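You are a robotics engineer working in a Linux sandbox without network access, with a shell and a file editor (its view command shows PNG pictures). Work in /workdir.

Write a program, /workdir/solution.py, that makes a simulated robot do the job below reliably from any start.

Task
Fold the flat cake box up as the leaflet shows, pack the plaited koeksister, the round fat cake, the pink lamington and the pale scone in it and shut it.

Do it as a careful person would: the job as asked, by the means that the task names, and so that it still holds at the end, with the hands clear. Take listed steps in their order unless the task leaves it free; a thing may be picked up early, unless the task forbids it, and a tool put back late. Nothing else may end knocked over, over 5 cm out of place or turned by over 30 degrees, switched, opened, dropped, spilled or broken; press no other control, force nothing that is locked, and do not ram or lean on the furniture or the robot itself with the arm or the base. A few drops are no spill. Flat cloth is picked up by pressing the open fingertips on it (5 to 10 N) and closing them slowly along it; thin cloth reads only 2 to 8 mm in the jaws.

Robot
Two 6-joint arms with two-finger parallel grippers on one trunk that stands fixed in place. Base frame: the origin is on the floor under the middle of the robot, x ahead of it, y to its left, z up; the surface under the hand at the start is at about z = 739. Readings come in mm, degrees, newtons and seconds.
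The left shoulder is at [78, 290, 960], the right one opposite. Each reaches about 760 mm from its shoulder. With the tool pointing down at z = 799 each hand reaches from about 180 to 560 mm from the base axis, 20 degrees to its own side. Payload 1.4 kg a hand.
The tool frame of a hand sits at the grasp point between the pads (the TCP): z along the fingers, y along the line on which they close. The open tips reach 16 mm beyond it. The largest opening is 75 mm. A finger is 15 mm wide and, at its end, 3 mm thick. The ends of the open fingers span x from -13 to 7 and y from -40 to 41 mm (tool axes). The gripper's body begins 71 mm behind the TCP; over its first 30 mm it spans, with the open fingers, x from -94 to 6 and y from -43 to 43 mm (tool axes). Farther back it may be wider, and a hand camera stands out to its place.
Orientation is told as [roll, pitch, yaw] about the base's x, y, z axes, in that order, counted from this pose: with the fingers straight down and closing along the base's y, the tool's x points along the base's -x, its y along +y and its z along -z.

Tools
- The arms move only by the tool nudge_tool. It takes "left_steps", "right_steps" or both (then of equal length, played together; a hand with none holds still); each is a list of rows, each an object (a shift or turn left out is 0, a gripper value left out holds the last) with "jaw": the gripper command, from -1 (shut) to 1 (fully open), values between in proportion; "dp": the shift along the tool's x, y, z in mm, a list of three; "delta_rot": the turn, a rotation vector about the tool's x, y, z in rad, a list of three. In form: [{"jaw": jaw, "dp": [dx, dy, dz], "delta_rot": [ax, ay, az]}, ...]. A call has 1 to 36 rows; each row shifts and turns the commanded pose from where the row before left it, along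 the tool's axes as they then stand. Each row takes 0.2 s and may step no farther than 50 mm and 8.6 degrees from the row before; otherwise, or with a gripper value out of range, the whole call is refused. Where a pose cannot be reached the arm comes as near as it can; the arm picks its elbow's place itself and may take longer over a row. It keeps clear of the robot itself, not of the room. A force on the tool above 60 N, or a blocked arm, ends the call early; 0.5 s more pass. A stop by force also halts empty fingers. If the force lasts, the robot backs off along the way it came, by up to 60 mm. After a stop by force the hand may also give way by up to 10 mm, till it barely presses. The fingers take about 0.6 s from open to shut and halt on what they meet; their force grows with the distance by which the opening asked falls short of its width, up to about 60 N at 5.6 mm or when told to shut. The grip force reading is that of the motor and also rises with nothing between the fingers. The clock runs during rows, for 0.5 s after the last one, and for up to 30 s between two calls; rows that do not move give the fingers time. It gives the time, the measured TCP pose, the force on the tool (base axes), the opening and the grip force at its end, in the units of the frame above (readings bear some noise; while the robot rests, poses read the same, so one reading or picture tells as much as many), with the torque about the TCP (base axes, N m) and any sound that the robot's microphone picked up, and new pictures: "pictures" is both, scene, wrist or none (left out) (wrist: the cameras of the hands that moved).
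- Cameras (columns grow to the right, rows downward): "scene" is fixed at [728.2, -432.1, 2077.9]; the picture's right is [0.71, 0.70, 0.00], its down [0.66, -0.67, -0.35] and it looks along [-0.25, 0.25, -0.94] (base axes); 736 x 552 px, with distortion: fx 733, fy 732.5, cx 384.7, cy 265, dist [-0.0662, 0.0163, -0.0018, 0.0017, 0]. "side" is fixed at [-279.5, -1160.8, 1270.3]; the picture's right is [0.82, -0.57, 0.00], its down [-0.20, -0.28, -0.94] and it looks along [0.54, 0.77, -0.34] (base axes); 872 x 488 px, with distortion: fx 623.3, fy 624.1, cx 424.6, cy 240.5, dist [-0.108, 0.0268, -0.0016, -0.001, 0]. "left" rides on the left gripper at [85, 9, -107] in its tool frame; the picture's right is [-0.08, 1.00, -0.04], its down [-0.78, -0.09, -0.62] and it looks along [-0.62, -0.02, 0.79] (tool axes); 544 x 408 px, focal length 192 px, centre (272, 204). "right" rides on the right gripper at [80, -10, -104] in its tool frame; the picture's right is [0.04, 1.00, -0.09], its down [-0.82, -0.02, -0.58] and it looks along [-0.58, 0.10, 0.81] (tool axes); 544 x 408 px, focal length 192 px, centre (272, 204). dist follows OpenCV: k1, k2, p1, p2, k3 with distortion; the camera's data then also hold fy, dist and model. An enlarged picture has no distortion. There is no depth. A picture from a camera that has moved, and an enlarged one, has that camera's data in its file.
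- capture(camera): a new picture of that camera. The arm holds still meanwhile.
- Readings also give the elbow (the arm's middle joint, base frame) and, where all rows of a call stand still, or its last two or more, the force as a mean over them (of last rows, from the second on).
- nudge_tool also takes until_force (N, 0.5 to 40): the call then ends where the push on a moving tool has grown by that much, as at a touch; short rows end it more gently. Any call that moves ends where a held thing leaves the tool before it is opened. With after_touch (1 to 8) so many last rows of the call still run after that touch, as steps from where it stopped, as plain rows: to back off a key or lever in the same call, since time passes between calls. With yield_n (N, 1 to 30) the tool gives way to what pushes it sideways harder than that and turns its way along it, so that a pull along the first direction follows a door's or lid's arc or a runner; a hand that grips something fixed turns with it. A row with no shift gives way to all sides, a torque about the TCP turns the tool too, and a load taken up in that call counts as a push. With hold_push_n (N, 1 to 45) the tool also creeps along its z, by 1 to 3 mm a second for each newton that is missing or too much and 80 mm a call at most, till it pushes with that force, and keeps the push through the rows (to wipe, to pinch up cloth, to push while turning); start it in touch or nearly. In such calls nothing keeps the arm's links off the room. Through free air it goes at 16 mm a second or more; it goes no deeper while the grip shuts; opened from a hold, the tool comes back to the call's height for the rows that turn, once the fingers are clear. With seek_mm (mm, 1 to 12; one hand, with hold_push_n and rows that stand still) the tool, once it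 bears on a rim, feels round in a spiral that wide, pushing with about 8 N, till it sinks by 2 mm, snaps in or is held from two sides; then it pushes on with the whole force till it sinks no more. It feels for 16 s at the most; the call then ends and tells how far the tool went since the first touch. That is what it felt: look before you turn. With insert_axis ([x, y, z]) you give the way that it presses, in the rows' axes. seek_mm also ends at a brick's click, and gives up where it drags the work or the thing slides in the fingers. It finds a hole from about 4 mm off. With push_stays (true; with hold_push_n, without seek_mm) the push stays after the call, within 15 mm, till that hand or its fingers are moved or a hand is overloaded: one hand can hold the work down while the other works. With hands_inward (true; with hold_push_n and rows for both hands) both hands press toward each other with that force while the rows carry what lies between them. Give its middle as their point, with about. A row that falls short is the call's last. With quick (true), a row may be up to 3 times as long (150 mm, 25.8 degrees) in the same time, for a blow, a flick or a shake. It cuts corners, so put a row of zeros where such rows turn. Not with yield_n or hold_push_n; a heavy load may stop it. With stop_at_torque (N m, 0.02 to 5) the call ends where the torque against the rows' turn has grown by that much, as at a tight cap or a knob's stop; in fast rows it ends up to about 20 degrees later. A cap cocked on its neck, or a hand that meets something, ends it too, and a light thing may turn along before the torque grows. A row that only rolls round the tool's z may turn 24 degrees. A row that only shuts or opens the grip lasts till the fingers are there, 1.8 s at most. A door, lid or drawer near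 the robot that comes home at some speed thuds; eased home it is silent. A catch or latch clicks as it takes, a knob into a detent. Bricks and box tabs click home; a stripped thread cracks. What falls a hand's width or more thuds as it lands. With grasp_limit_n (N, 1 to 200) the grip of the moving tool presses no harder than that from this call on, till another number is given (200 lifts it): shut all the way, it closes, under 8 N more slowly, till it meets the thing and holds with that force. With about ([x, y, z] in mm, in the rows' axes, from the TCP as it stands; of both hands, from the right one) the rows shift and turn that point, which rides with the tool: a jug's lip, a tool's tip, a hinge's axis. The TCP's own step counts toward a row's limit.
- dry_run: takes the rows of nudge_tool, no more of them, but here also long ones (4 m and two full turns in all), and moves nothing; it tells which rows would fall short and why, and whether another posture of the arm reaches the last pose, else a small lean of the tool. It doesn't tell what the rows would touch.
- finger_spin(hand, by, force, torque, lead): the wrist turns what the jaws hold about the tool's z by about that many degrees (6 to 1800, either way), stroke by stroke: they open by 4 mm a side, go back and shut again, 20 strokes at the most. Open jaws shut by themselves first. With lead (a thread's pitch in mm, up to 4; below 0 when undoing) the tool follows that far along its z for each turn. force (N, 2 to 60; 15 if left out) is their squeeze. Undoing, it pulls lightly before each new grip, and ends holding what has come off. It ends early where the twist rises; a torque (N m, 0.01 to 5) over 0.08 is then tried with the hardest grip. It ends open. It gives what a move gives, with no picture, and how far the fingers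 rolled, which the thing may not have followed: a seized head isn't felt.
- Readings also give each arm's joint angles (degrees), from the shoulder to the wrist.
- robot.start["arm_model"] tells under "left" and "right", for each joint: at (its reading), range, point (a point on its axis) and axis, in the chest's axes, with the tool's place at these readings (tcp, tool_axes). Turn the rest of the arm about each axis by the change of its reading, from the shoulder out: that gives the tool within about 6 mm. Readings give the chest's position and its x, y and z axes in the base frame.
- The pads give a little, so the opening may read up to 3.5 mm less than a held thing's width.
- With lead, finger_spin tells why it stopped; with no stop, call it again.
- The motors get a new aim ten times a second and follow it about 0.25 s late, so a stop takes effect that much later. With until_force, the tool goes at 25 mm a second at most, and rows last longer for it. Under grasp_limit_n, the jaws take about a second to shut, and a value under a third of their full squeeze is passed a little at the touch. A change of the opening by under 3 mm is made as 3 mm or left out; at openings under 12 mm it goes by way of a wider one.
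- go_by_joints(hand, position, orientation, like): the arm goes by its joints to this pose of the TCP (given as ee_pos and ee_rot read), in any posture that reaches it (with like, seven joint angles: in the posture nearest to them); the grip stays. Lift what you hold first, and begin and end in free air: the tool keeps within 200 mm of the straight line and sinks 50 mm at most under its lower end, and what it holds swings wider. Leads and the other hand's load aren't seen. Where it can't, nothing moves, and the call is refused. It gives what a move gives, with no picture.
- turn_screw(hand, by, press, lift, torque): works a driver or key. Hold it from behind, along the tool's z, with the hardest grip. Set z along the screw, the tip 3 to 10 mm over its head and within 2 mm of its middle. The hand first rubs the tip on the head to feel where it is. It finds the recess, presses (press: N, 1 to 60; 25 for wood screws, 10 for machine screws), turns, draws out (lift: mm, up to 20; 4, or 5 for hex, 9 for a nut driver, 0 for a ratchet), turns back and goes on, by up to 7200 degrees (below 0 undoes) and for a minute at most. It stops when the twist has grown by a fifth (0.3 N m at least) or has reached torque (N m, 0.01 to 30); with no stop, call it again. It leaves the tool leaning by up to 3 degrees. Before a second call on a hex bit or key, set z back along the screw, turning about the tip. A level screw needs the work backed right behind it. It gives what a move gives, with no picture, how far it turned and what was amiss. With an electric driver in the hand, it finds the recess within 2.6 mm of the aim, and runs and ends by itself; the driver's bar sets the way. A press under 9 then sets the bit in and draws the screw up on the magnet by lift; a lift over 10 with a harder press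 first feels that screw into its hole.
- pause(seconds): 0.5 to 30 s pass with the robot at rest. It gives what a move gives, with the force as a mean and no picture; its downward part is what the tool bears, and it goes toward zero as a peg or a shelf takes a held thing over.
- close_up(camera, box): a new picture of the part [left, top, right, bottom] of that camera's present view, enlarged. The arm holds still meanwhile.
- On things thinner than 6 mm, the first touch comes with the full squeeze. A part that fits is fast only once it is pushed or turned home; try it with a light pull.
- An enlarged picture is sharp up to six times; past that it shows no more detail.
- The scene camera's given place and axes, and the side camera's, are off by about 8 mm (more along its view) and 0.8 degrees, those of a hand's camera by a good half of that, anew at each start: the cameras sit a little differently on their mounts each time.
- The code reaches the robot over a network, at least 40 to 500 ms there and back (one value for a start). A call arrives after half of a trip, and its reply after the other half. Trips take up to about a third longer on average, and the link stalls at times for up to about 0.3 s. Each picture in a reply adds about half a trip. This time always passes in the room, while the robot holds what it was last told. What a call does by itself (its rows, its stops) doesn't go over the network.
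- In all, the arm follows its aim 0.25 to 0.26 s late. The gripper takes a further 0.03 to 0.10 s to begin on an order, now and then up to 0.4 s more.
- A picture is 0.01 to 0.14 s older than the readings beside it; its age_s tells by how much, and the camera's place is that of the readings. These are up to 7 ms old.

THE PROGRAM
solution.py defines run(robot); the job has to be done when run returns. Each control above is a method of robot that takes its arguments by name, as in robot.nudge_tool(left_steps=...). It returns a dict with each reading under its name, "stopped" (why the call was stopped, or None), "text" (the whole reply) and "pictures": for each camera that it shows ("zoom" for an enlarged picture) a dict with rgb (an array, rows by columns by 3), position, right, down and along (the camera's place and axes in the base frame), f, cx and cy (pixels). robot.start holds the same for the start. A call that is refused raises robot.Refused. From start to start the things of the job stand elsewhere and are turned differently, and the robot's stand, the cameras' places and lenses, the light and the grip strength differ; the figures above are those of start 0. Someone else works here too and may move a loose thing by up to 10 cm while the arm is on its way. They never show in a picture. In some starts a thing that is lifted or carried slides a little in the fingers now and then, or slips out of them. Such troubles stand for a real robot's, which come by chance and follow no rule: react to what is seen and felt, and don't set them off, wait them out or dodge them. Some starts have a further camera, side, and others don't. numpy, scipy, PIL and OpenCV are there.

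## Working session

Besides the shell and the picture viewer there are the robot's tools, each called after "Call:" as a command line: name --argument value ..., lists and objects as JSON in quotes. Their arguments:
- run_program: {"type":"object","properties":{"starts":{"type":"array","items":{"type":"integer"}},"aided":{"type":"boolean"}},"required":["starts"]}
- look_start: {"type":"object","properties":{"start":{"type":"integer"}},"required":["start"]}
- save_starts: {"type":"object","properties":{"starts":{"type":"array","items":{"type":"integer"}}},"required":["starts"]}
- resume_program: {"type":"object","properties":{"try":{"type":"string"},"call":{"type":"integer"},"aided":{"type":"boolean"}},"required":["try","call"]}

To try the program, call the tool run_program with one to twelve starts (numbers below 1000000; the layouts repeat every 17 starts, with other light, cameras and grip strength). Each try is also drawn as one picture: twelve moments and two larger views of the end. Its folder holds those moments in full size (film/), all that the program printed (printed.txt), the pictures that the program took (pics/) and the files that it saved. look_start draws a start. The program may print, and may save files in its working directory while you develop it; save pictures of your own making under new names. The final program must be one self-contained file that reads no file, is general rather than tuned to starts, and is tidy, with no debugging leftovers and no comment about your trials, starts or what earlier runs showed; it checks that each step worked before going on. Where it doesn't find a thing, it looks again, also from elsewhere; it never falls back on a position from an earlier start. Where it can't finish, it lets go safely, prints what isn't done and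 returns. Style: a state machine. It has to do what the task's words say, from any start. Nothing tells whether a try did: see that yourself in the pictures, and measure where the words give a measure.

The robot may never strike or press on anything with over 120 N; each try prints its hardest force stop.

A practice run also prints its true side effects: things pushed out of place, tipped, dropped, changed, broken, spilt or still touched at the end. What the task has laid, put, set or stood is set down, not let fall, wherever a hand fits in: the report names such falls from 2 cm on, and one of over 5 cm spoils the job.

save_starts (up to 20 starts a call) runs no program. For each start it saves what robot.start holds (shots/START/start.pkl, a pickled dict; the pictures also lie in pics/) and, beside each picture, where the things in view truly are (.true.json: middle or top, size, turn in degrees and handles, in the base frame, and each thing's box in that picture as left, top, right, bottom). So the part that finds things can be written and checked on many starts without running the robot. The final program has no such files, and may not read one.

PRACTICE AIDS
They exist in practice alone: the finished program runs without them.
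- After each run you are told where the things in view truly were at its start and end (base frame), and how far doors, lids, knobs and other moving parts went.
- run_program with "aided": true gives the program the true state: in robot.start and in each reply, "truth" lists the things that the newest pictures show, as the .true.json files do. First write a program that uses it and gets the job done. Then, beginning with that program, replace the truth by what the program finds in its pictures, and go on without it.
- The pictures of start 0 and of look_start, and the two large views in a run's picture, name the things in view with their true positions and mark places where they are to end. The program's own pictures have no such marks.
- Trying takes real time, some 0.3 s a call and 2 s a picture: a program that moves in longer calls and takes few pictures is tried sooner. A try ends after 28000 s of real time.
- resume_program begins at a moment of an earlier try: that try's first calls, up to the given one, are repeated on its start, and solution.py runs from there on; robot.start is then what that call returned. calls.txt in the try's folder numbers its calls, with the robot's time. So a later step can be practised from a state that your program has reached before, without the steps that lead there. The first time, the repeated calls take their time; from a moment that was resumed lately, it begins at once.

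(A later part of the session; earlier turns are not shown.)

```bash
cd /workdir; cat dev/k1_geom.py dev/k2_vision.py
```

```text
import itertools
from collections import namedtuple

import cv2
import numpy as np
from scipy import ndimage
from scipy.optimize import least_squares
from scipy.spatial.distance import cdist
from scipy.spatial.transform import Rotation

# ---------------------------------------------------------------- geometry

X, Y, Z = np.eye(3)
TOOL_DOWN = np.diag([-1.0, 1.0, -1.0])


def unit(v):
    v = np.asarray(v, float)
    return v / (np.linalg.norm(v, axis=-1, keepdims=True) + 1e-12)


def sind(a):
    return np.sin(np.radians(a))


def cosd(a):
    return np.cos(np.radians(a))


def wrap(a):
    return (a + 180.0) % 360.0 - 180.0


def bearing(v):
    return np.degrees(np.arctan2(v[1], v[0]))


def heading(a):
    return np.array([cosd(a), sind(a), 0.0])


def cross(a, b):
    return np.array([a[1] * b[2] - a[2] * b[1], a[2] * b[0] - a[0] * b[2], a[0] * b[1] - a[1] * b[0]])


def rotvec(v):
    return cv2.Rodrigues(np.asarray(v, float))[0]


def turn(axis, degrees):
    return rotvec(np.asarray(axis, float) * np.radians(degrees))


def log_rot(R):
    return Rotation.from_matrix(R).as_rotvec()


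def pose(R=np.eye(3), p=(0, 0, 0)):
    T = np.eye(4)
    T[:3, :3], T[:3, 3] = R, p
    return T


def inv(T):
    return pose(T[:3, :3].T, -T[:3, :3].T @ T[:3, 3])


def apply(T, points):
    return np.asarray(points, float) @ T[:3, :3].T + T[:3, 3]


def about(point, axis, degrees):
    R = turn(axis, degrees)
    return pose(R, np.asarray(point, float) - R @ point)


def shifted(T, by):
    return pose(T[:3, :3], T[:3, 3] + by)


def small_pose(v):
    """Pose from a shift in mm and a rotation vector in degrees."""
    return pose(rotvec(np.radians(v[3:6])), v[:3])


def blend(A, B, s):
    R = A[:3, :3] @ rotvec(s * log_rot(A[:3, :3].T @ B[:3, :3]))
    return pose(R, (1 - s) * A[:3, 3] + s * B[:3, 3])


def gap(A, B):
    """Distance in mm and angle in degrees between two poses."""
    cosine = (np.trace(A[:3, :3].T @ B[:3, :3]) - 1) / 2
    return np.linalg.norm(A[:3, 3] - B[:3, 3]), np.degrees(np.arccos(np.clip(cosine, -1, 1)))


# ---------------------------------------------------------------- arm kinematics

ARM_FOOT = {"left": np.array([60.0, 300.0, 960.0]), "right": np.array([60.0, -300.0, 960.0])}
SHOULDER_OUT, UPPER_ARM, FOREARM, FOREARM_RISE, WRIST, HAND, HAND_OFFSET = 20.0, 264.0, 245.0, 60.0, 74.0, 166.3, 44.0
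JOINT_LOW = np.array([-145.0, -88.0, 20.0, -88.0, -88.0, -118.0])
JOINT_HIGH = np.array([145.0, 118.0, 175.0, 88.0, 88.0, 118.0])


def forward(side, q):
    """Tool pose, joint points and joint axes at the joint angles q."""
    out = heading(q[0])
    normal = cross(Z, out)

    def link(angle):
        return sind(angle) * out + cosd(angle) * Z

    shoulder = ARM_FOOT[side] + SHOULDER_OUT * out
    elbow = shoulder + UPPER_ARM * link(q[1])
    pitch = elbow + FOREARM * link(q[1] + q[2]) + FOREARM_RISE * link(q[1] + q[2] - 90)
    lean = q[1] + q[2] + q[3]
    wrist = pitch + WRIST * link(lean)
    swing = link(lean + 90)
    z = turn(swing, q[4]) @ link(lean)
    x = turn(z, q[5]) @ swing
    T = pose(np.array([x, cross(z, x), z]).T, wrist + HAND * z + HAND_OFFSET * x)
    return T, np.array([ARM_FOOT[side], shoulder, elbow, pitch, wrist, wrist]), np.array([Z, normal, normal, normal, swing, z])


def inverse(side, T):
    """Joint angles for a tool pose, and their least distance from a limit (negative: out of reach)."""
    x, z = T[:3, 0], T[:3, 2]
    wrist = T[:3, 3] - HAND * z - HAND_OFFSET * x - ARM_FOOT[side]
    q0 = bearing(wrist)
    out = heading(q0)
    lean = np.degrees(np.arctan2(z @ out, z[2])) % 360
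    along, swing = sind(lean) * out + cosd(lean) * Z, cosd(lean) * out - sind(lean) * Z
    q4 = np.degrees(np.arctan2(cross(along, z) @ swing, along @ z))
    q5 = np.degrees(np.arctan2(cross(swing, x) @ z, swing @ x))
    pitch = wrist - WRIST * along - SHOULDER_OUT * out
    span, fore = np.linalg.norm(pitch), np.hypot(FOREARM, FOREARM_RISE)
    bend = np.arccos(np.clip((span ** 2 - UPPER_ARM ** 2 - fore ** 2) / (2 * UPPER_ARM * fore), -1, 1))
    q1 = np.degrees(np.arctan2(pitch @ out, pitch[2]) - np.arctan2(fore * np.sin(bend), UPPER_ARM + fore * np.cos(bend)))
    q2 = np.degrees(bend + np.arctan2(FOREARM_RISE, FOREARM))
    q = np.array([q0, q1, q2, wrap(lean - q1 - q2), q4, q5])
    return q, min((q - JOINT_LOW).min(), (JOINT_HIGH - q).min()) - max(0.0, span - UPPER_ARM - fore)


def weight_torques(side, q):
    """Rough torque of the arm's own weight about each joint, in N m."""
    _, points, axes = forward(side, q)
    middles = np.array([points[0], *((points[1:4] + points[2:5]) / 2), points[4], points[4] + 75 * axes[5]])
    weights = 9.81e-3 * np.array([0, 1.3, 0.85, 0.46, 0.35, 0.7])
    levers = np.cumsum((weights[:, None] * middles)[::-1], 0)[::-1] - np.cumsum(weights[::-1])[::-1, None] * points
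    return levers[:, 0] * axes[:, 1] - levers[:, 1] * axes[:, 0]


def beads(a, b, radius, step):
    """A row of balls (x, y, z, radius) from a to b."""
    count = int(np.linalg.norm(np.subtract(b, a)) / step) + 2
    return np.c_[np.linspace(a, b, count), np.full(count, radius)]


def finger_balls():
    """One finger, its pad in the plane y = 0."""
    rows = []
    for z in (14.7, 12, 9, 5.5, 2, -2, -6, -11, -17, -24, -32, -41, -50, -60):
        radius = np.interp(-z, (-16, 8, 48, 70), (1.2, 3.2, 10, 10))
        heel = np.interp(-z, (-16, 28, 42), (-5, -55, -94))
        rows.append(beads((6 - radius, radius, z), (heel + radius, radius, z), radius, max(3.5, 1.5 * radius)))
    return np.concatenate(rows)


FINGER_BALLS = finger_balls()
PALM_BALLS = np.concatenate([beads((-84, y, -80), (-4, y, -80), 11, 16) for y in (-33, -11, 11, 33)]
                            + [beads((-44, 0, -110), (-44, 0, -175), 31, 20), beads((-84, 0, -92), (-84, 0, -105), 13, 20)])


def hand_balls(opening, camera):
    finger = FINGER_BALLS + (0, opening / 2, 0, 0)
    eye = camera[:3, 3] - 12 * camera[:3, 2]
    return np.concatenate([finger, finger * (1, -1, 1, 1), PALM_BALLS, beads((-15, 0, -125), eye, 7, 12), [[*eye, 18]]])


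def arm_balls(side, q, hand):
    """Balls that fill the whole arm at the joint angles q."""
    T, points, axes = forward(side, q)
    rise = FOREARM_RISE * (sind(q[1] + q[2] - 90) * heading(q[0]) + cosd(q[1] + q[2] - 90) * Z)
    return np.concatenate([np.c_[apply(T, hand[:, :3]), hand[:, 3]],
                           beads(points[4] - 55 * axes[4], points[4] - 72 * axes[4], 33, 30),
                           beads(points[3] - 8 * axes[3], points[3] + 8 * axes[3], 36, 30),
                           beads(points[2] + rise, points[3], 31, 25), beads(points[1], points[2], 42, 40)])


def ball_gap(a, b):
    return (cdist(a[:, :3], b[:, :3]) - a[:, 3:] - b[:, 3]).min()


# ---------------------------------------------------------------- the box

# Box frame: origin on the table under the middle of the bottom, y toward the front wall, x along that wall.
CARD = 3.0
SIDE_X, WALL_Y, EAR_Y, HEIGHT = 86.5, 81.5, 78.3, 51.0
LID_X, LID_Y, FLAP_Y = 82.3, -132.7, -284.6


def box_panels():
    """Each panel's parent, hinge point, hinge axis and outline in the flat blank."""
    def both(half):
        return half + [(-x, y) for x, y in reversed(half)]

    panels = {
        "bottom": (None, (0, 0), X, both([(SIDE_X, -WALL_Y), (SIDE_X, WALL_Y)])),
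        "front": ("bottom", (0, WALL_Y), X, both([(87.5, WALL_Y), (87.5, 132.5)])),
        "top": ("front", (0, 132.5), X, both([(83.5, 132.5), (83.5, 139.3)])),
        "inner": ("top", (0, 139.3), X, both([(83.5, 139.3), (80.3, 188), (64.3, 188), (62.5, 190.8), (31.5, 190.8),
                                              (29.6, 188)])),
        "back": ("bottom", (0, -WALL_Y), -X, both([(86.2, LID_Y), (86.2, -WALL_Y)])),
        "lid": ("back", (0, LID_Y), -X, both([(LID_X, FLAP_Y), (LID_X, LID_Y)])),
        "flap": ("lid", (0, FLAP_Y), -X, both([(65.5, -326.5), (77, FLAP_Y)])),
    }
    halves = {
        "side": ("bottom", (SIDE_X, 0), -Y, [(SIDE_X, -EAR_Y), (137.2, -EAR_Y), (137.2, EAR_Y), (SIDE_X, EAR_Y)]),
        "front ear": ("side", (0, EAR_Y), X, [(89, EAR_Y), (135.1, EAR_Y), (135.1, 118.2), (125, 137.8), (89, 137.8)]),
        "back ear": ("side", (0, -EAR_Y), -X, [(89.3, -135.7), (125, -135.7), (135.1, -115.7), (135.1, -EAR_Y),
                                               (89.3, -EAR_Y)]),
        "wing": ("lid", (LID_X, 0), -Y, [(LID_X, -277.2), (124.5, -261), (124.5, -185), (116, -168.6), (107.6, -155.4),
                                         (99, -145.2), (90.4, -139.7), (LID_X, -138)]),
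    }
    for name, (parent, point, axis, outline) in halves.items():
        for sign, tag in ((1, "far "), (-1, "near ")):
            panels[tag + name] = (tag + parent if parent == "side" else parent, (sign * point[0], point[1]),
                                  axis * (1, sign, 1), [(sign * x, y) for x, y in outline][::sign])
    return {name: (parent, np.array([*point, CARD / 2]), axis, np.array(outline, float))
            for name, (parent, point, axis, outline) in panels.items()}


PANELS = box_panels()
SLOTS = [np.array([(a, 72.8), (a, 77.2), (a + 36, 77.2), (a + 36, 72.8)]) for a in (29.3, -65.3)]


def panel_poses(folds):
    """Where each panel of the flat blank goes in the box frame, for creases folded by these angles."""
    poses = {}
    for name, (parent, point, axis, _) in PANELS.items():
        poses[name] = poses[parent] if parent else np.eye(4)
        if folds.get(name):
            poses[name] = poses[name] @ about(point, axis, folds[name])
    return poses


class Box:
    """Where the box lies and how far each crease is folded."""

    def __init__(self, where):
        self.pose = where
        self.folds = dict.fromkeys(PANELS, 0.0)

    def frames(self):
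        return {name: self.pose @ T for name, T in panel_poses(self.folds).items()}

    def points(self, margin=0.0):
        """Points along the panels' edges, spread out level by a margin."""
        points = np.concatenate([apply(T, lifted(outline_samples(PANELS[name][3], 30)[0], CARD)) for name, T in self.frames().items()])
        return points + margin * unit((points - points.mean(0)) * (1, 1, 0))

    def blocks(self):
        blocks = {}
        for name, frame in self.frames().items():
            low, high = PANELS[name][3].min(0), PANELS[name][3].max(0)
            blocks[name] = Block(frame @ pose(p=(*(low + high) / 2, CARD / 2)), np.r_[high - low, CARD] / 2)
        return blocks


def lifted(points, z):
    return np.c_[points, np.broadcast_to(z, len(points))]


def outline_samples(outline, step):
    """Points along an outline that runs counter-clockwise, with their outward normals."""
    points, normals = [], []
    for a, b in zip(outline, np.roll(outline, -1, 0)):
        count = int(np.linalg.norm(b - a) / step)
        for s in (np.arange(count) + 0.5) / max(count, 1):
            points.append(a + s * (b - a))
            normals.append(unit([b[1] - a[1], a[0] - b[0]]))
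    return np.array(points), np.array(normals)


def within(outline, points):
    a, b = outline[:, None], np.roll(outline, -1, 0)[:, None]
    spans = (a[..., 1] > points[:, 1]) != (b[..., 1] > points[:, 1])
    x = a[..., 0] + (points[:, 1] - a[..., 1]) * (b[..., 0] - a[..., 0]) / (b[..., 1] - a[..., 1] + 1e-12)
    return (spans & (points[:, 0] < x)).sum(0) % 2 == 1


def blank_rim(step=4.0):
    """Points on the outer edge of the flat blank, with their outward normals."""
    points, normals = map(np.concatenate, zip(*(outline_samples(panel[3], step) for panel in PANELS.values())))
    free = np.ones(len(points), bool)
    for panel, out in itertools.product(PANELS.values(), (1.0, 4.0, 8.0)):
        free &= ~within(panel[3], points + out * normals)
    return points[free], normals[free]


RIM, RIM_NORMALS = blank_rim()


# ---------------------------------------------------------------- pictures

EDGE_BIAS = 0.25


class View:
    """A picture with its camera model; pose takes camera axes (right, down, along) to the room."""

    def __init__(self, picture, palette=None):
        self.rgb, self.palette = np.asarray(picture["rgb"], np.float32), palette
        self.focal = np.array([picture["f"], picture.get("fy", picture["f"])], float)
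        self.centre = np.array([picture["cx"], picture["cy"]], float) - 0.5
        self.distortion = np.array(picture.get("dist", np.zeros(5)), float)
        axes = Rotation.from_matrix(np.array([picture[k] for k in ("right", "down", "along")]).T).as_matrix()
        self.pose = pose(axes, picture["position"])

    def project(self, points, camera=None):
        p = apply(inv(self.pose if camera is None else camera), points)
        depth = np.maximum(p[..., 2], 1.0)
        x, y = p[..., 0] / depth, p[..., 1] / depth
        if self.distortion.any():
            k1, k2, p1, p2, k3 = self.distortion
            r = np.minimum(x * x + y * y, 1.6)
            gain = 1 + k1 * r + k2 * r ** 2 + k3 * r ** 3
            x, y = x * gain + 2 * p1 * x * y + p2 * (r + 2 * x * x), y * gain + p1 * (r + 2 * y * y) + 2 * p2 * x * y
        return np.stack([x, y], -1) * self.focal + self.centre

    def shows(self, pixels, margin=2):
        size = np.array(self.rgb.shape[1::-1])
        return ((pixels >= margin) & (pixels <= size - 1 - margin)).all(-1)

    def sample(self, pixels, image=None):
        grid = np.clip(pixels, -9, 9999).astype(np.float32)
        grid = grid[None] if grid.ndim == 2 else grid
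        values = cv2.remap(self.rgb if image is None else image, grid[..., 0], grid[..., 1], cv2.INTER_LINEAR)
        return values[0] if np.ndim(pixels) == 2 else values


def chroma(rgb):
    """Redness and blueness against green, whatever the brightness."""
    logs = np.log(np.asarray(rgb, np.float32) + 6.0)
    return np.stack([logs[..., 0] - logs[..., 1], logs[..., 2] - logs[..., 1]], -1)


class Palette:
    """The chroma of the card and the redness of the green table, as one camera shows them."""

    def __init__(self, card, table):
        self.card, self.table = np.asarray(card), table

    @classmethod
    def of_blank(cls, view, camera):
        """From a picture of the flat blank, whose camera is roughly posed in the box frame."""
        inner, outer = (view.project(lifted(RIM + out * RIM_NORMALS, CARD), camera) for out in (-30, 20))
        inner, outer = (chroma(view.sample(pixels))[view.shows(pixels)] for pixels in (inner, outer))
        if min(len(inner), len(outer)) < 20:
            raise Trouble("the flat box is out of view")
        warmth = inner[:, 0] - inner[:, 1]
        card = np.median(inner[warmth >= np.percentile(warmth, 80) - 0.1], 0)
        return cls(card, min(np.percentile(outer[:, 0], 30), card[0] - 0.24))

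    def is_table(self, tint):
        return tint[..., 0] < (self.table + self.card[0] - 0.12) / 2

    def is_card(self, tint):
        warmth, own = tint[..., 0] - tint[..., 1], self.card[0] - self.card[1]
        return (warmth > max(0.55 * own, own - 0.18)) & (tint[..., 0] > self.card[0] - 0.14)


class Plan:
    """A picture laid onto the level z, rows along x and columns along y."""

    def __init__(self, view, z, low=(-200, -1000), high=(1200, 750), cell=4.0):
        x, y = np.meshgrid(np.arange(low[0], high[0], cell), np.arange(low[1], high[1], cell), indexing="ij")
        self.cell, self.points = cell, np.stack([x, y, np.full(x.shape, z)], -1)
        pixels = view.project(self.points)
        self.shown = view.shows(pixels)
        self.rgb = cv2.GaussianBlur(view.sample(pixels), (0, 0), 0.8)
        self.tint = chroma(self.rgb)

    def match(self, inside, outside, outlines, angles, depths=(32, 20), face=None):
        """The pose at which outlines best part two masks, and how well (1 at best); face limits this to one side."""
        half = int((np.linalg.norm(np.concatenate(outlines), axis=1).max() + depths[1]) / self.cell) + 1
        grid = np.stack(np.meshgrid(*[np.arange(-half, half + 1) * self.cell] * 2, indexing="ij"), -1)
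        shape = ndimage.binary_closing(np.any([within(o, grid.reshape(-1, 2)) for o in outlines], 0).reshape(grid.shape[:2]))
        inner = shape & (ndimage.distance_transform_edt(shape) * self.cell <= depths[0])
        outer = ~shape & (ndimage.distance_transform_edt(~shape) * self.cell <= depths[1])
        if face is not None:
            outer &= grid @ face > 0
        pattern = (inner / inner.sum() - outer / outer.sum()).astype(np.float32) / 2
        signed = (inside.astype(np.float32) - outside) * self.shown
        best = (None, -1.0)
        for angle in angles:
            turned = cv2.warpAffine(pattern, cv2.getRotationMatrix2D((half, half), angle, 1), pattern.shape)
            _, score, _, (column, row) = cv2.minMaxLoc(cv2.matchTemplate(signed, turned, cv2.TM_CCORR))
            if score > best[1]:
                best = (pose(turn(Z, angle), self.points[row + half, column + half]), score)
        return best


def search_blank(view, z):
    """Rough pose of the flat blank on the level z, and how well it matches."""
    plan = Plan(view, z)
    middle = plan.shown & (np.abs(plan.points[..., :2] - (520, -100)) < (230, 420)).all(-1)
    red, blue = np.moveaxis(plan.tint - np.median(plan.tint[middle & (plan.tint[..., 0] < np.percentile(plan.tint[middle, 0], 40))], 0), -1, 0)
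    return plan.match((red > 0.18) & (blue < 0.02) & (plan.tint[..., 0] - plan.tint[..., 1] > 0.17), red < 0.1,
                      [panel[3] for panel in PANELS.values()], range(0, 360, 3))


def align_roughly(view, camera, pivot):
    """Turn the camera (posed in the box frame) about the pivot till the blank's outline fits best."""
    tint = chroma(cv2.GaussianBlur(view.rgb, (0, 0), 1.0))
    palette = Palette.of_blank(view, camera)
    signed = cv2.GaussianBlur(palette.is_card(tint).astype(np.float32) - palette.is_table(tint), (0, 0), 2.0)
    inner, outer = (lifted(RIM[::3] + out * RIM_NORMALS[::3], CARD) for out in (-5, 5))
    trials = [pose(p=pivot) @ small_pose(np.r_[0, 0, 0, angles]) @ pose(p=-pivot) @ camera
              for angles in itertools.product(np.arange(-8, 8.1, 2), repeat=3)]
    return max(trials, key=lambda trial: (view.sample(view.project(inner, trial), signed)
                                          - view.sample(view.project(outer, trial), signed)).sum())


def rim_matches(view, camera, reach):
    """Where the flat blank's edge shows, near where the camera (posed in the box frame) expects it."""
    facing = ((camera[:2, 3] - RIM) * RIM_NORMALS).sum(1) > 0
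    points = lifted(RIM, np.where(facing, 0.0, CARD))
    pixels = view.project(points, camera)
    along = unit(view.project(points + lifted(RIM_NORMALS[:, ::-1] * (-1, 1), 0.0), camera) - pixels)
    normals = along[:, ::-1] * (-1, 1)
    offsets = np.arange(-reach - 4, reach + 4.1, 0.5)
    lines = pixels[:, None] + offsets[:, None] * normals[:, None]
    rgb, shown = view.sample(lines), view.shows(lines, 1)
    tint = chroma(ndimage.uniform_filter1d(rgb, 5, axis=1))
    palette = Palette.of_blank(view, camera)
    step = ((shown & palette.is_card(tint))[:, :-10] & (shown & palette.is_table(tint))[:, 10:]
            & (tint[:, :-10, 0] - tint[:, 10:, 0] > 0.45 * (palette.card[0] - palette.table)))
    slope = -ndimage.gaussian_filter1d(2 * rgb[..., 0] - rgb[..., 1], 1.6, axis=1, order=1)[:, 5:-5]
    best = np.clip(np.argmax(slope * step, 1), 1, slope.shape[1] - 2)
    rows = np.arange(len(points))
    a, b, c = slope[rows, best - 1], slope[rows, best], slope[rows, best + 1]
    good = step[rows, best] & (b >= a) & (b >= c) & (b > 1)
    found = offsets[best + 5] + EDGE_BIAS + 0.25 * (a - c) / np.minimum(a - 2 * b + c, -1e-6)
    return points[good], (pixels + found[:, None] * normals)[good], normals[good]


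def slid(v):
    """Pose from a level shift in mm and a turn about the upright in degrees."""
    return pose(turn(Z, v[2]), (v[0], v[1], 0))


def fit_camera_to_blank(view, camera, reaches=(14, 8, 4, 3), level=False):
    """The camera's pose in the box frame, from a rough one, or None; with level, its height and tilt are known."""
    def moved(v):
        return slid(v) @ camera if level else camera @ small_pose(v)

    def misses(v):
        return np.r_[((view.project(points, moved(v)) - pixels) * normals).sum(1), v / 40]

    for reach in reaches:
        points, pixels, normals = rim_matches(view, camera, reach)
        if len(points) < 70:
            return None
        fit = least_squares(misses, np.zeros(3 if level else 6), loss="soft_l1" if reach > 6 else "cauchy", f_scale=reach / 6)
        camera = moved(fit.x)
    log('  rim',len(points),int((np.abs(fit.fun) < 1.0).sum()))
    return camera if (np.abs(fit.fun) < 1.0).mean() > 0.8 else None
```

```bash
cd /workdir; cat dev/k3_motion.py
```

```text
# ---------------------------------------------------------------- moving the arms

SIDES = ("left", "right")
TIP = np.array([0.5, 0.0, 16.0])
FULL_OPENING, FULL_GRIP = 75.0, 200
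JOINT_GIVE = np.degrees(1 / np.array([80.0, 80.0, 80.0, 12.0, 12.0, 11.0]))
JOINT_PLAY = np.array([0.1, 0.37, 0.25, 0.25, 0.27, 0.2])
LOOKOUT_BEARINGS = {"left": (-40, -20, 0), "right": (-100, -75, -50, -25, 0, 25)}
PLATFORM_CORNER = np.array([168.0, 873.0])
ERROR_MEAN = np.r_[np.zeros(6), 0.05, 0.04, 0.45, 0.6, 0, 0, 0, 0, -0.8, 0, np.zeros(6)]
ERROR_SPREAD = np.r_[0.3, 0.7, 0.7, 2, 2, 3, 0.03, 0.03, 0.15, 0.3, 15, 15, 10, 0.4, 0.7, 1.5, 3, 3, 3, 0.35, 0.35, 0.35]

# A place on a hand's way: its true pose, its opening (None: as before), and the force with which a part of it pushes.
Step = namedtuple("Step", "pose opening force part", defaults=(None, (0, 0, 0), TIP))
Block = namedtuple("Block", "pose half")


class Trouble(Exception):
    """A step did not work out."""


class OutOfReach(Trouble):
    """A step wasn't begun, as the arm can't take it."""


def attitude(back, pitch=0.0, roll=0.0):
    """Tool axes with the camera side toward the bearing back; pitch swings the tips away from that side."""
    return turn(Z, back + 180) @ TOOL_DOWN @ turn(X, roll) @ turn(Y, -pitch)


def placed(R, point, part=TIP):
    """The tool pose that puts this part of the hand at the point."""
    return pose(R, np.asarray(point, float) - R @ part)


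def withdrawn(step, distance):
    return Step(shifted(step.pose, -distance * step.pose[:3, 2]), step.opening)


def above(step, height):
    return Step(shifted(step.pose, height * Z), step.opening)


def block_gap(balls, blocks):
    if not blocks:
        return np.inf
    poses, halves = map(np.array, zip(*blocks))
    over = np.abs((balls[None, :, :3] - poses[:, None, :3, 3]) @ poses[:, :3, :3]) - halves[:, None]
    return (np.linalg.norm(np.maximum(over, 0), axis=2) + np.minimum(over.max(2), 0) - balls[:, 3]).min()


def hidden(eye, balls, points):
    """Which of the points the balls hide from the eye."""
    rays, middles = unit(points - eye), balls[:, :3] - eye
    along = rays @ middles.T
    return ((along > balls[:, 3]) & ((middles ** 2).sum(1) - along ** 2 < balls[:, 3] ** 2)).any(1)


class Arm:
    """One arm: what it reads, what it was last told, and how its readings differ from the truth."""

    def __init__(self, side, reply):
        self.side = side
        self.note(reply)
        self.opening = FULL_OPENING
        self.play, self.droop = JOINT_PLAY, np.zeros(6)
        self.halt()
        self.told_mount = inv(self.reading) @ View(reply["pictures"][side]).pose
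        self.sightings, self.tips = [], []
        self.set_errors(np.zeros(len(ERROR_SPREAD)))

    def set_errors(self, errors):
        """Joint offsets, sag of the joints, and misplacement of the arm's foot and of its camera."""
        self.errors = errors
        values = ERROR_MEAN + errors * ERROR_SPREAD
        self.offsets, self.sag = values[:6], np.r_[0, values[6:10], 0]
        self.foot = pose(p=ARM_FOOT[self.side]) @ small_pose(values[10:16]) @ pose(p=-ARM_FOOT[self.side])
        self.mount = self.told_mount @ small_pose(values[16:22])

    def note(self, reply):
        R = Rotation.from_euler("xyz", reply[self.side + "_ee_rot"], degrees=True).as_matrix() @ TOOL_DOWN
        self.reading = pose(R, reply[self.side + "_ee_pos"])
        self.q = inverse(self.side, self.reading)[0]
        self.force = np.array(reply[self.side + "_wrist_force"], float)
        self.width, self.grip = reply[self.side + "_width"], reply[self.side + "_grasp_force"]

    def halt(self):
        """After a stop, the motors aim at where they are."""
        self.command, self.aim, self.lead = self.reading, self.q, np.zeros(6)

    def true(self, q, load=0.0):
        """The true pose of the tool at these joint readings."""
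        return self.foot @ forward(self.side, q + self.offsets + self.sag * (weight_torques(self.side, q) - load))[0]

    @property
    def pose(self):
        return self.true(self.q, (self.aim - self.q) / JOINT_GIVE)

    def joints(self, step):
        """The joint readings to aim at for a step, and their least distance from a limit."""
        true = inv(self.foot) @ step.pose
        q, margin = inverse(self.side, true)
        aim = free = q - self.offsets - self.sag * weight_torques(self.side, q)
        if np.any(step.force):
            _, points, axes = forward(self.side, q)
            aim = free + (JOINT_GIVE + self.sag) * (np.cross(axes, apply(true, step.part) - points) @ step.force) / 1000
        spare = min((np.minimum(aim, free) - JOINT_LOW).min(), (JOINT_HIGH - np.maximum(aim, free)).min())
        return np.clip(aim, JOINT_LOW, JOINT_HIGH), spare if margin > -6 else min(spare, margin)

    def aim_at(self, step):
        if self.joints(Step(step.pose))[1] < -5:
            raise Trouble("the %s arm can't reach %s" % (self.side, step.pose[:3, 3].round()))
        return self.joints(step)[0]

    def row(self, aim, opening):
        """The row that takes the joints to aim, leading each by what its friction holds back."""
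        self.lead = np.clip(self.lead + 1.5 * (aim - self.aim), self.droop - self.play, self.droop + self.play)
        command = forward(self.side, aim + self.lead)[0]
        step = inv(self.command) @ command
        self.command, self.aim, self.opening = command, aim, opening
        return {"dp": step[:3, 3].tolist(), "delta_rot": log_rot(step[:3, :3]).tolist(),
                "jaw": float(np.clip(2 * opening / FULL_OPENING - 1, -1, 1))}

    def balls(self, q, opening):
        true = q + self.offsets + self.sag * weight_torques(self.side, q)
        balls = arm_balls(self.side, true, hand_balls(opening, self.mount))
        return np.c_[apply(self.foot, balls[:, :3]), balls[:, 3]]

    def body_gap(self, balls):
        """How far the arm keeps from the plate that it stands on, and its hand from its upper link."""
        over = apply(inv(self.foot), balls[:-8, :3])[:, ::2] - PLATFORM_CORNER
        return min((np.linalg.norm(np.maximum(over, 0), axis=1) + np.minimum(over.max(1), 0) - balls[:-8, 3]).min(),
                   2 * ball_gap(balls[:-23], balls[-8:]))


class Rig:
    """Both arms and the cameras."""

    def __init__(self, robot):
        self.robot = robot
        self.reply, self.clicks = robot.start, 0
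        self.arms = {side: Arm(side, robot.start) for side in SIDES}
        self.left, self.right = self.arms["left"], self.arms["right"]
        self.cameras = {name: View(robot.start["pictures"][name]) for name in ("scene", *SIDES)}

    def other(self, arm):
        return self.left if arm is self.right else self.right

    def call(self, tool, **arguments):
        self.reply = getattr(self.robot, tool)(**arguments)
        self.clicks += sum(line.count("click") for line in self.reply["text"].splitlines() if line.startswith("heard"))
        if "left_ee_pos" in self.reply:
            for arm in self.arms.values():
                arm.note(self.reply)
        return self.reply

    def play(self, arm, stops, speed, rest=0, **options):
        """Take an arm through stops (six joints and the opening), at no more than speed mm a row."""
        path = [np.r_[arm.aim, arm.opening]]
        for stop in stops:
            fine = np.linspace(path[-1], stop, 9)
            poses = [forward(arm.side, q)[0] for q in fine]
            costs = np.cumsum([0] + [max(np.divide(gap(a, b), (speed, min(7.2, speed / 2)))) + 1e-6
                                     for a, b in zip(poses, poses[1:])])
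            shares = np.interp(np.linspace(0, costs[-1], int(costs[-1]) + 2)[1:], costs, np.linspace(0, 1, 9))
            path += list(fine[0] + shares[:, None] * (stop - fine[0]))
        path = path[1:] + path[-1:] * rest
        for first in range(0, len(path), 36):
            rows = [arm.row(stop[:6], stop[6]) for stop in path[first:first + 36]]
            reply = self.call("nudge_tool", **{arm.side + "_steps": rows}, **options)
            if reply["stopped"] or "out of reach" in reply["text"]:
                for halted in self.arms.values() if reply["stopped"] else [arm]:
                    halted.halt()
                raise Trouble("the %s arm stopped: %s" % (arm.side, reply["stopped"] or "out of reach"))

    def move(self, arm, steps, speed=25.0, opening=None, rest=0, **options):
        """Take a hand through steps along straight lines; an opening given here holds from the start and for all."""
        arm.opening = arm.opening if opening is None else opening
        stops = [np.r_[arm.aim, arm.opening]]
        for step in steps:
            a, b = forward(arm.side, stops[-1])[0], forward(arm.side, arm.aim_at(step))[0]
            count = int(max(np.divide(gap(a, b), (0.97 * speed, 0.97 * min(7.2, speed / 2))))) + 1
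            goal = step.opening if opening is None and step.opening is not None else stops[-1][6]
            stops += [np.r_[inverse(arm.side, blend(a, b, s))[0], stops[-1][6] + s * (goal - stops[-1][6])]
                      for s in np.arange(1, count + 1) / count]
        self.play(arm, stops[1:] or stops, speed, rest, **options)

    def guide(self, arm, steps, strain=30.0, **options):
        """Take a hand through steps against a light load, making up each time for how far it has stayed behind."""
        boost = arm.aim - arm.q
        for step in steps:
            goal = arm.aim_at(step)
            self.play(arm, [np.r_[goal + boost, arm.opening if step.opening is None else step.opening]], 12, **options)
            boost += 0.8 * (goal - arm.q)
            log('  strain',gap(forward(arm.side, arm.aim)[0], arm.reading)[0],'lag',gap(forward(arm.side, goal)[0], arm.reading)[0])
            if gap(forward(arm.side, goal + boost)[0], arm.reading)[0] > strain:
                self.play(arm, [np.r_[arm.q, arm.opening]], 12)
                raise Trouble("something holds the %s hand back" % arm.side)

    def wait(self, seconds):
        self.call("pause", seconds=seconds)

    def look(self, name, points=None):
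        """A new picture from a camera, enlarged to the part that shows these points."""
        camera = self.cameras[name]
        if name in SIDES:
            camera.pose = self.arms[name].pose @ self.arms[name].mount
        if points is None:
            picture = self.call("capture", camera=name)["pictures"][name]
        else:
            size = np.array(camera.rgb.shape[1::-1])
            pixels = np.clip(camera.project(points), 0, size)
            half = size / 2 * max(0.15, (np.ptp(pixels, axis=0) / size).max())
            middle = np.clip((pixels.min(0) + pixels.max(0)) / 2, half, size - half)
            part = np.r_[middle - half, middle + half].round().astype(int).tolist()
            picture = self.call("close_up", camera=name, box=part)["pictures"]["zoom"]
        view = View(picture, camera.palette)
        view.pose = camera.pose
        return view


class Room:
    """What the arms must keep clear of, and the ways round it."""

    MARGIN = 22.0

    def __init__(self, rig, box):
        self.rig, self.box = rig, box
        self.fixtures = {}
        self.random = np.random.default_rng(0)

    def blocks(self, without=()):
        return [block for name, block in {**self.fixtures, **self.box.blocks()}.items() if name not in without]

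    def gauge(self, arm, opening, without=()):
        """A function that tells how far the arm, at given joints, is from everything but the named panels."""
        other = self.rig.other(arm)
        neighbour = other.balls(other.q, other.width)
        neighbour = neighbour[(neighbour[:, 3] > 6) | (np.arange(len(neighbour)) % 4 == 0)]
        blocks = self.blocks(without)

        def clearance(q):
            balls = arm.balls(q, opening)
            return min(block_gap(balls, blocks), (balls[:, 2] - balls[:, 3]).min() - self.box.pose[2, 3],
                       ball_gap(balls, neighbour) - 10, arm.body_gap(balls) - 5)
        return clearance

    def detours(self, arm, start, goal):
        """Lists of joint stops between start and goal, the plainest first."""
        def raised(q, height):
            return inverse(arm.side, shifted(forward(arm.side, q)[0], height * Z))[0]

        yield []
        for height in (35, 70, 120, 190):
            yield [raised((start + goal) / 2, height)]
            yield [raised(start, height)]
            yield [raised(goal, height)]
            yield [raised(start, height), raised(goal, height)]
        for _ in range(120):
            ends = [raised(q, self.random.uniform(0, 200)) for q in (start, goal)]
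            yield [q + self.random.normal(0, (15, 15, 15, 25, 25, 20)) for q in ends]

    def route(self, arm, goal, opening):
        """Joint stops that lead to the goal; the margin tapers off toward ends that are close to something."""
        clearance = self.gauge(arm, opening)
        ends = np.array([clearance(arm.aim), clearance(goal)])
        best = (-np.inf, None)
        for vias in self.detours(arm, arm.aim, goal):
            stops = np.array([arm.aim, *(np.clip(q, JOINT_LOW + 2, JOINT_HIGH - 2) for q in vias), goal])
            lengths = np.cumsum([0, *np.linalg.norm(np.diff(stops, axis=0) * (6, 4, 5, 3, 3, 2), axis=1)])
            worst = np.inf
            for s in self.random.permutation(np.arange(8, lengths[-1], 16)):
                need = min(self.MARGIN, *(ends - 3 + 0.15 * np.maximum(np.array([s, lengths[-1] - s]) - 40, 0)))
                worst = min(worst, clearance(np.array([np.interp(s, lengths, joint) for joint in stops.T])) - need)
                if worst <= best[0]:
                    break
            if worst > best[0]:
                best = (worst, stops[1:])
            if worst >= 0:
                break
        if best[0] < -10:
            raise Trouble("the %s arm finds no free way" % arm.side)
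        return best[1]

    def go(self, arm, step, speed=42.0, **options):
        """Take a hand through free air to a step, slowing down at the end."""
        *stops, goal = self.route(arm, arm.aim_at(step), max(arm.width, step.opening or 0))
        back = [arm.aim, *stops][-1] - goal
        stops += [goal + back * min(0.5, degrees / (np.abs(back).max() + 1e-9)) for degrees in (3, 1, 0)]
        arm.opening = arm.opening if step.opening is None else step.opening
        self.rig.play(arm, [np.r_[q, arm.opening] for q in stops], speed, **options)

    def let_go(self, arm):
        """Stop pushing, open the jaws as far as the fixtures allow, and draw the hand back from whatever it is at."""
        if self.gauge(arm, arm.width)(arm.q) < 12:
            here = Step(arm.pose)
            way = [here] * 4 + [withdrawn(here, 35), above(withdrawn(here, 35), 35)]
            roomy = block_gap(arm.balls(arm.q, FULL_OPENING), list(self.fixtures.values())) > 5
            self.rig.move(arm, [step for step in way if arm.joints(step)[1] > -5], 15,
                          FULL_OPENING if roomy else min(FULL_OPENING, arm.width + 15), grasp_limit_n=FULL_GRIP)

    def ease(self, arm, steps, without=()):
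        """How comfortably the arm can take these steps; below 0 it can't. The fingers may touch anything."""
        plans = [arm.joints(step) for step in steps]
        ease = min(margin for _, margin in plans)
        if ease < 0:
            return ease - 100
        other = self.rig.other(arm)
        neighbour = other.balls(other.q, other.width)
        blocks = self.blocks(without)
        raised = [block for block in blocks if block.pose[2, 3] > self.box.pose[2, 3] + 2 * CARD]
        for step, (aim, _) in zip(steps, plans):
            balls, asked = (arm.balls(q, step.opening or 0) for q in (arm.joints(Step(step.pose))[0], aim))
            fingers, body = np.split(balls, [2 * len(FINGER_BALLS)])
            ease = min(ease, max(0.5, 8 + block_gap(fingers, raised)))
            ease = min(ease, arm.body_gap(balls) - 6, arm.body_gap(asked) - 6, ball_gap(balls, neighbour) - 12,
                       2 * block_gap(body, blocks) - 4, 2 * ((body[:, 2] - body[:, 3]).min() - self.box.pose[2, 3]) - 10)
        return ease

    def lookout(self, arm, points):
        """A step to wait at, where the arm hides few of the points from the scene camera and its own camera shows many."""
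        camera, eye = self.rig.cameras[arm.side], self.rig.cameras["scene"].pose[:3, 3]
        choices = []
        for towards, out, z, swing, pitch in itertools.product(LOOKOUT_BEARINGS[arm.side], (170, 240), (935, 1010),
                                                               (-70, -35, 0, 35, 70), (5, 30)):
            T = placed(attitude(towards + 180 + swing, pitch), ARM_FOOT[arm.side] * (1, 1, 0) + out * heading(towards) + z * Z)
            step = Step(arm.foot @ T, FULL_OPENING)
            q, margin = arm.joints(step)
            if margin > 5:
                balls, lens = arm.balls(q, FULL_OPENING), step.pose @ arm.mount
                seen = camera.shows(camera.project(points, lens), 12) & ~hidden(lens[:3, 3], balls + (0, 0, 0, 2), points)
                choices.append((seen.mean() - 4 * hidden(eye, balls + (0, 0, 0, 15), points).mean()
                                - np.linalg.norm(lens[:3, 3] - points.mean(0)) / 1000 - np.abs(q - arm.aim).max() / 500, step))
        for _, step in sorted(choices, key=lambda choice: -choice[0]):
            if self.gauge(arm, FULL_OPENING)(arm.joints(step)[0]) > 30:
                return step
        raise Trouble("the %s arm has no room to stand aside" % arm.side)
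```

```bash
cd /workdir; cat dev/k4_scene.py
```

```text
# ---------------------------------------------------------------- what stands on the table

TABLE_Z = 739.0
TRAY_SIZE, TRAY_RIM, TRAY_FLOOR = np.array([320.0, 132.0]), 12.0, 5.0
LEAFLET_WIDTH, LEAFLET_HEIGHT, LEAFLET_LEAN = 425.0, 300.0, 30.0


def rectangle(size):
    return np.array([(-1, -1), (1, -1), (1, 1), (-1, 1)]) * size / 2


def enclose(points):
    """The smallest rectangle round some points on a level: its pose, with x along its length, and its size."""
    middle, size, angle = cv2.minAreaRect(points[:, :2].astype(np.float32))
    return pose(turn(Z, angle + 90 * (size[1] > size[0])), (*middle, points[0, 2])), np.sort(size)[::-1]


def table_corner(top):
    """The frame of the table's near left corner, from points on its top; x points away from the robot, y to the left."""
    def reaches(angle):
        return ((((480, -200) - top[:, :2]) @ heading(angle)[:2]).max(), ((top[:, :2] - (560, 100)) @ heading(angle + 90)[:2]).max())

    R = turn(Z, min(np.arange(-15, 15.1, 0.5), key=lambda angle: np.dot(reaches(angle), (2, 1))))
    return pose(R, R @ ((top @ R)[:, 0].min(), max((top @ R)[:, 1].max(), ARM_FOOT["left"] @ R[:, 1] + 100), top[0, 2]))


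def find_leaflet(plan, palette, tray):
    """The frame of the middle of the leaflet's lower edge, with x pointing to its back."""
    bare = palette.is_table(plan.tint)
    white = ~bare & ~palette.is_card(plan.tint) & (plan.rgb[..., 1] > np.median(plan.rgb[bare & plan.shown, 1]))
    white &= (np.abs(apply(inv(tray.pose), plan.points)) > tray.half + 10).any(-1)
    frame, score = plan.match(white, bare, [rectangle((24, LEAFLET_WIDTH))], range(-45, 46, 2), (24, 16), (-1, 0))
    log('  leaf',score*10)
    return frame @ pose(p=(-12, 0, 0))


def find_tray(view, z):
    """The tray as a block."""
    plan = Plan(view, z + TRAY_RIM)
    bare = view.palette.is_table(plan.tint)
    pale = ~bare & ~view.palette.is_card(plan.tint) & (plan.rgb[..., 0] > np.median(plan.rgb[bare & plan.shown, 0]))
    pale |= plan.tint[..., 0] > view.palette.card[0] + 0.1
    rough, score = plan.match(pale, bare, [rectangle(TRAY_SIZE)], range(0, 180, 3), (70, 20))
    log('tray',score*10)
    if score < 0.35:
        raise Trouble("the tray isn't to be seen")
    near = (np.abs(apply(inv(rough), plan.points)[..., :2]) < TRAY_SIZE / 2 + (36, 16)).all(-1)
    frame, size = enclose(plan.points[ndimage.binary_opening(near & ~bare, iterations=5)])
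    if (np.abs(size - TRAY_SIZE) > (36, 16)).any():
        frame, size = rough, TRAY_SIZE
    return Block(shifted(frame, -TRAY_RIM * Z), np.r_[size / 2 + 2, TRAY_RIM])


def find_fixtures(view, z):
    """The table's near left corner, and blocks for the wall beside it, the leaflet's stand and the tray."""
    plan = Plan(view, z)
    bare = ndimage.binary_opening(plan.shown & view.palette.is_table(plan.tint), iterations=2)
    labels, _ = ndimage.label(bare)
    corner = table_corner(plan.points[bare & (np.bincount(labels.ravel())[labels] > 0.01 * bare.sum())])
    tray = find_tray(view, z)
    stand = find_leaflet(plan, view.palette, tray) @ pose(turn(Y, LEAFLET_LEAN)) @ pose(p=(60, 0, LEAFLET_HEIGHT / 2))
    return corner, {"wall": Block(corner @ pose(p=(0, 100, 400)), np.array([900, 100, 700])), "tray": tray,
                    "leaflet": Block(stand, np.array([60, LEAFLET_WIDTH / 2 + 10, LEAFLET_HEIGHT / 2]))}


class Place:
    """A pose for the box near the one that the arms like: clear of the fixtures, and well on the table.

    A fingertip that closes on the point pried must not have to climb the table's edge."""

    LEEWAY = np.array([14.0, 45.0, 5.0])

    def __init__(self, box, fixtures, corner, liked, pried):
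        self.fixtures, self.corner, self.liked, self.pried = fixtures, corner, liked, pried
        self.rim = apply(inv(box.pose), box.points())
        self.pose = min((shifted(slid(liked + self.LEEWAY * off), box.pose[2, 3] * Z)
                         for off in itertools.product(np.linspace(-2.8, 2.8, 15), repeat=3)), key=self.cost)

    def cost(self, T):
        balls = np.c_[apply(T, self.rim), np.zeros(len(self.rim))]
        inset = apply(inv(self.corner) @ T, [(-SIDE_X, 70, 0), (-SIDE_X, -250, 0), (*self.pried, 0)])[:, 0]
        lacks = np.array([30 - block_gap(balls, [self.fixtures["tray"]]), 50 - block_gap(balls, [self.fixtures["leaflet"]]),
                          22 - inset[:2].min(), 14 - abs(inset[2] - 4)])
        off = (np.r_[T[:2, 3], bearing(T[:, 0])] - self.liked) / self.LEEWAY
        return off @ off + (np.maximum(lacks, 0) ** 2).sum() / 50

    def suits(self, T):
        return self.cost(T) < self.cost(self.pose) + 4


# ---------------------------------------------------------------- getting to know an arm by its pictures of the flat blank

def tip_corners(width):
    return np.array([[5.5, sign * (width / 2 + 1.1), 15.7] for sign in (-1, 1)])


def find_tips(view, mount, width):
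    """The directions in which a hand's camera sees its two dark fingertips against a lighter ground, or None."""
    found = []
    grey = cv2.GaussianBlur(view.rgb[..., :2].mean(-1), (0, 0), 0.8)
    rows, columns = np.indices(grey.shape)
    for corner in tip_corners(width):
        tip, shank = view.project(np.array([corner, corner - (4, 0, 25)]), mount)
        length, ahead = np.linalg.norm(tip - shank), unit(tip - shank)
        near = np.hypot(columns - tip[0], rows - tip[1]) < 1.1 * length
        dark, light = np.percentile(grey[near], (2, 60))
        labels, count = ndimage.label(ndimage.binary_opening(near & (grey < (dark + light) / 2)))
        if count == 0 or light < 1.6 * dark:
            return None
        finger = np.argwhere(labels == 1 + np.argmax(np.bincount(labels.ravel())[1:]))[:, ::-1]
        reach = finger @ ahead
        end = finger[reach > reach.max() - 0.05 * length].mean(0)
        found.append(end + (reach.max() - end @ ahead) * ahead)
        if np.linalg.norm(found[-1] - tip) > 0.85 * length:
            return None
    return (np.array(found) - view.centre) / view.focal


def fit_arm(arm):
    """Fit the arm's errors to its sightings (joints, camera pose) and to its fingertips' directions; gives the misses in mm."""
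    def misses(errors):
        arm.set_errors(errors)
        parts = []
        for q, camera in arm.sightings:
            off = inv(arm.true(q) @ pose(p=TIP)) @ camera @ inv(arm.mount) @ pose(p=TIP)
            parts.append(np.r_[off[:3, 3] / 0.7, np.degrees(log_rot(off[:3, :3])) / 0.15])
        for width, directions in arm.tips:
            tips = apply(inv(arm.mount), tip_corners(width))
            parts.append(450 * (tips[:, :2] / tips[:, 2:] - directions).ravel())
        return np.concatenate(parts + [errors])

    fit = least_squares(misses, arm.errors, loss="soft_l1", f_scale=2.0, max_nfev=12)
    return 0.7 * np.linalg.norm(misses(fit.x)[:6 * len(arm.sightings)].reshape(-1, 6)[:, :3], axis=1)


def survey_steps(room, arm, around, count):
    """Varied steps round a place from which the blank's edge shows well; the first show the fingertips against the card."""
    blank, lens, steps, joints, backdrop = room.box.pose, room.rig.cameras[arm.side], [], [], []
    for point in around + list(itertools.product((-50, 60), (-180, -60, 50, 160, 270), (70, 135))):
        for swing, pitch, roll in itertools.product((-80, -40, 0, 40, 80), (-10, 20, 45), (-45, -20, 0, 20, 45)):
            T = placed(attitude(bearing(ARM_FOOT[arm.side] - point) + swing, pitch, roll), point)
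            q, margin = inverse(arm.side, T)
            if margin > 9:
                camera = inv(blank) @ T @ arm.mount
                pixels = lens.project(lifted(RIM[::4], CARD), camera)
                if (lens.shows(pixels) & (pixels[:, 1] < lens.centre[1] + 25)).mean() > 0.45:
                    rays = apply(inv(blank) @ T, tip_corners(FULL_OPENING)) - camera[:3, 3]
                    behind = camera[:3, 3] - rays * camera[2, 3] / np.minimum(rays[:, 2:], -1)
                    steps.append(Step(T, FULL_OPENING))
                    joints.append(q)
                    backdrop.append(min(30, ((120, 205) - np.abs(behind[:, :2] - (0, -70))).min()))
    weights, clearance = np.array([1.5, 1.5, 1, 1, 1, 0.6]), room.gauge(arm, FULL_OPENING)
    joints, left, chosen = np.array(joints).reshape(-1, 6), list(range(len(steps))), []
    while left and len(chosen) < count:
        known = [q for q, _ in arm.sightings] + list(joints[chosen])
        worth = cdist(joints * weights, known * weights).min(1) if known else -np.linalg.norm(joints - joints.mean(0), axis=1)
        best = left.pop(np.argmax((worth + 3 * (len(chosen) < 2) * np.array(backdrop))[left]))
        chosen += [best] * bool(clearance(joints[best]) > 45)
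    return [steps[k] for k in chosen[:2] + sorted(chosen[2:], key=lambda k: joints[k, 5])]


def survey(room, arm, around, count):
    """Look at the flat blank from some more places, and fit the arm's errors to all that it has seen."""
    blank = room.box.pose
    for step in survey_steps(room, arm, around, count):
        if arm.joints(step)[1] < 1:
            continue
        room.go(arm, step, rest=1)
        view = room.rig.look(arm.side)
        camera = fit_camera_to_blank(view, align_roughly(view, inv(blank) @ view.pose, (inv(blank) @ arm.pose)[:3, 3]))
        if camera is None:
            continue
        arm.sightings.append((arm.q, blank @ camera))
        palette = Palette.of_blank(view, camera)
        room.rig.cameras[arm.side].palette = view.palette or palette
        beside = np.concatenate([tip_corners(arm.width + more) + 8 * X for more in (-20, 0, 20)])
        if len(arm.tips) < 3 and palette.is_card(chroma(view.sample(view.project(beside, arm.mount)))).mean() > 0.8:
            close = room.rig.look(arm.side, apply(arm.pose, tip_corners(arm.width + 70)))
            directions = find_tips(close, arm.mount, arm.width)
            arm.tips += [] if directions is None else [(arm.width, directions)]
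            log('  tips',None if directions is None else 1000*directions.ravel())
        if len(arm.sightings) == 1:
            fit_arm(arm)
    while arm.sightings:
        misses = fit_arm(arm)
        log('fit',arm.side,misses,len(arm.tips))
        if misses.max() < 3:
            break
        del arm.sightings[np.argmax(misses)]
```

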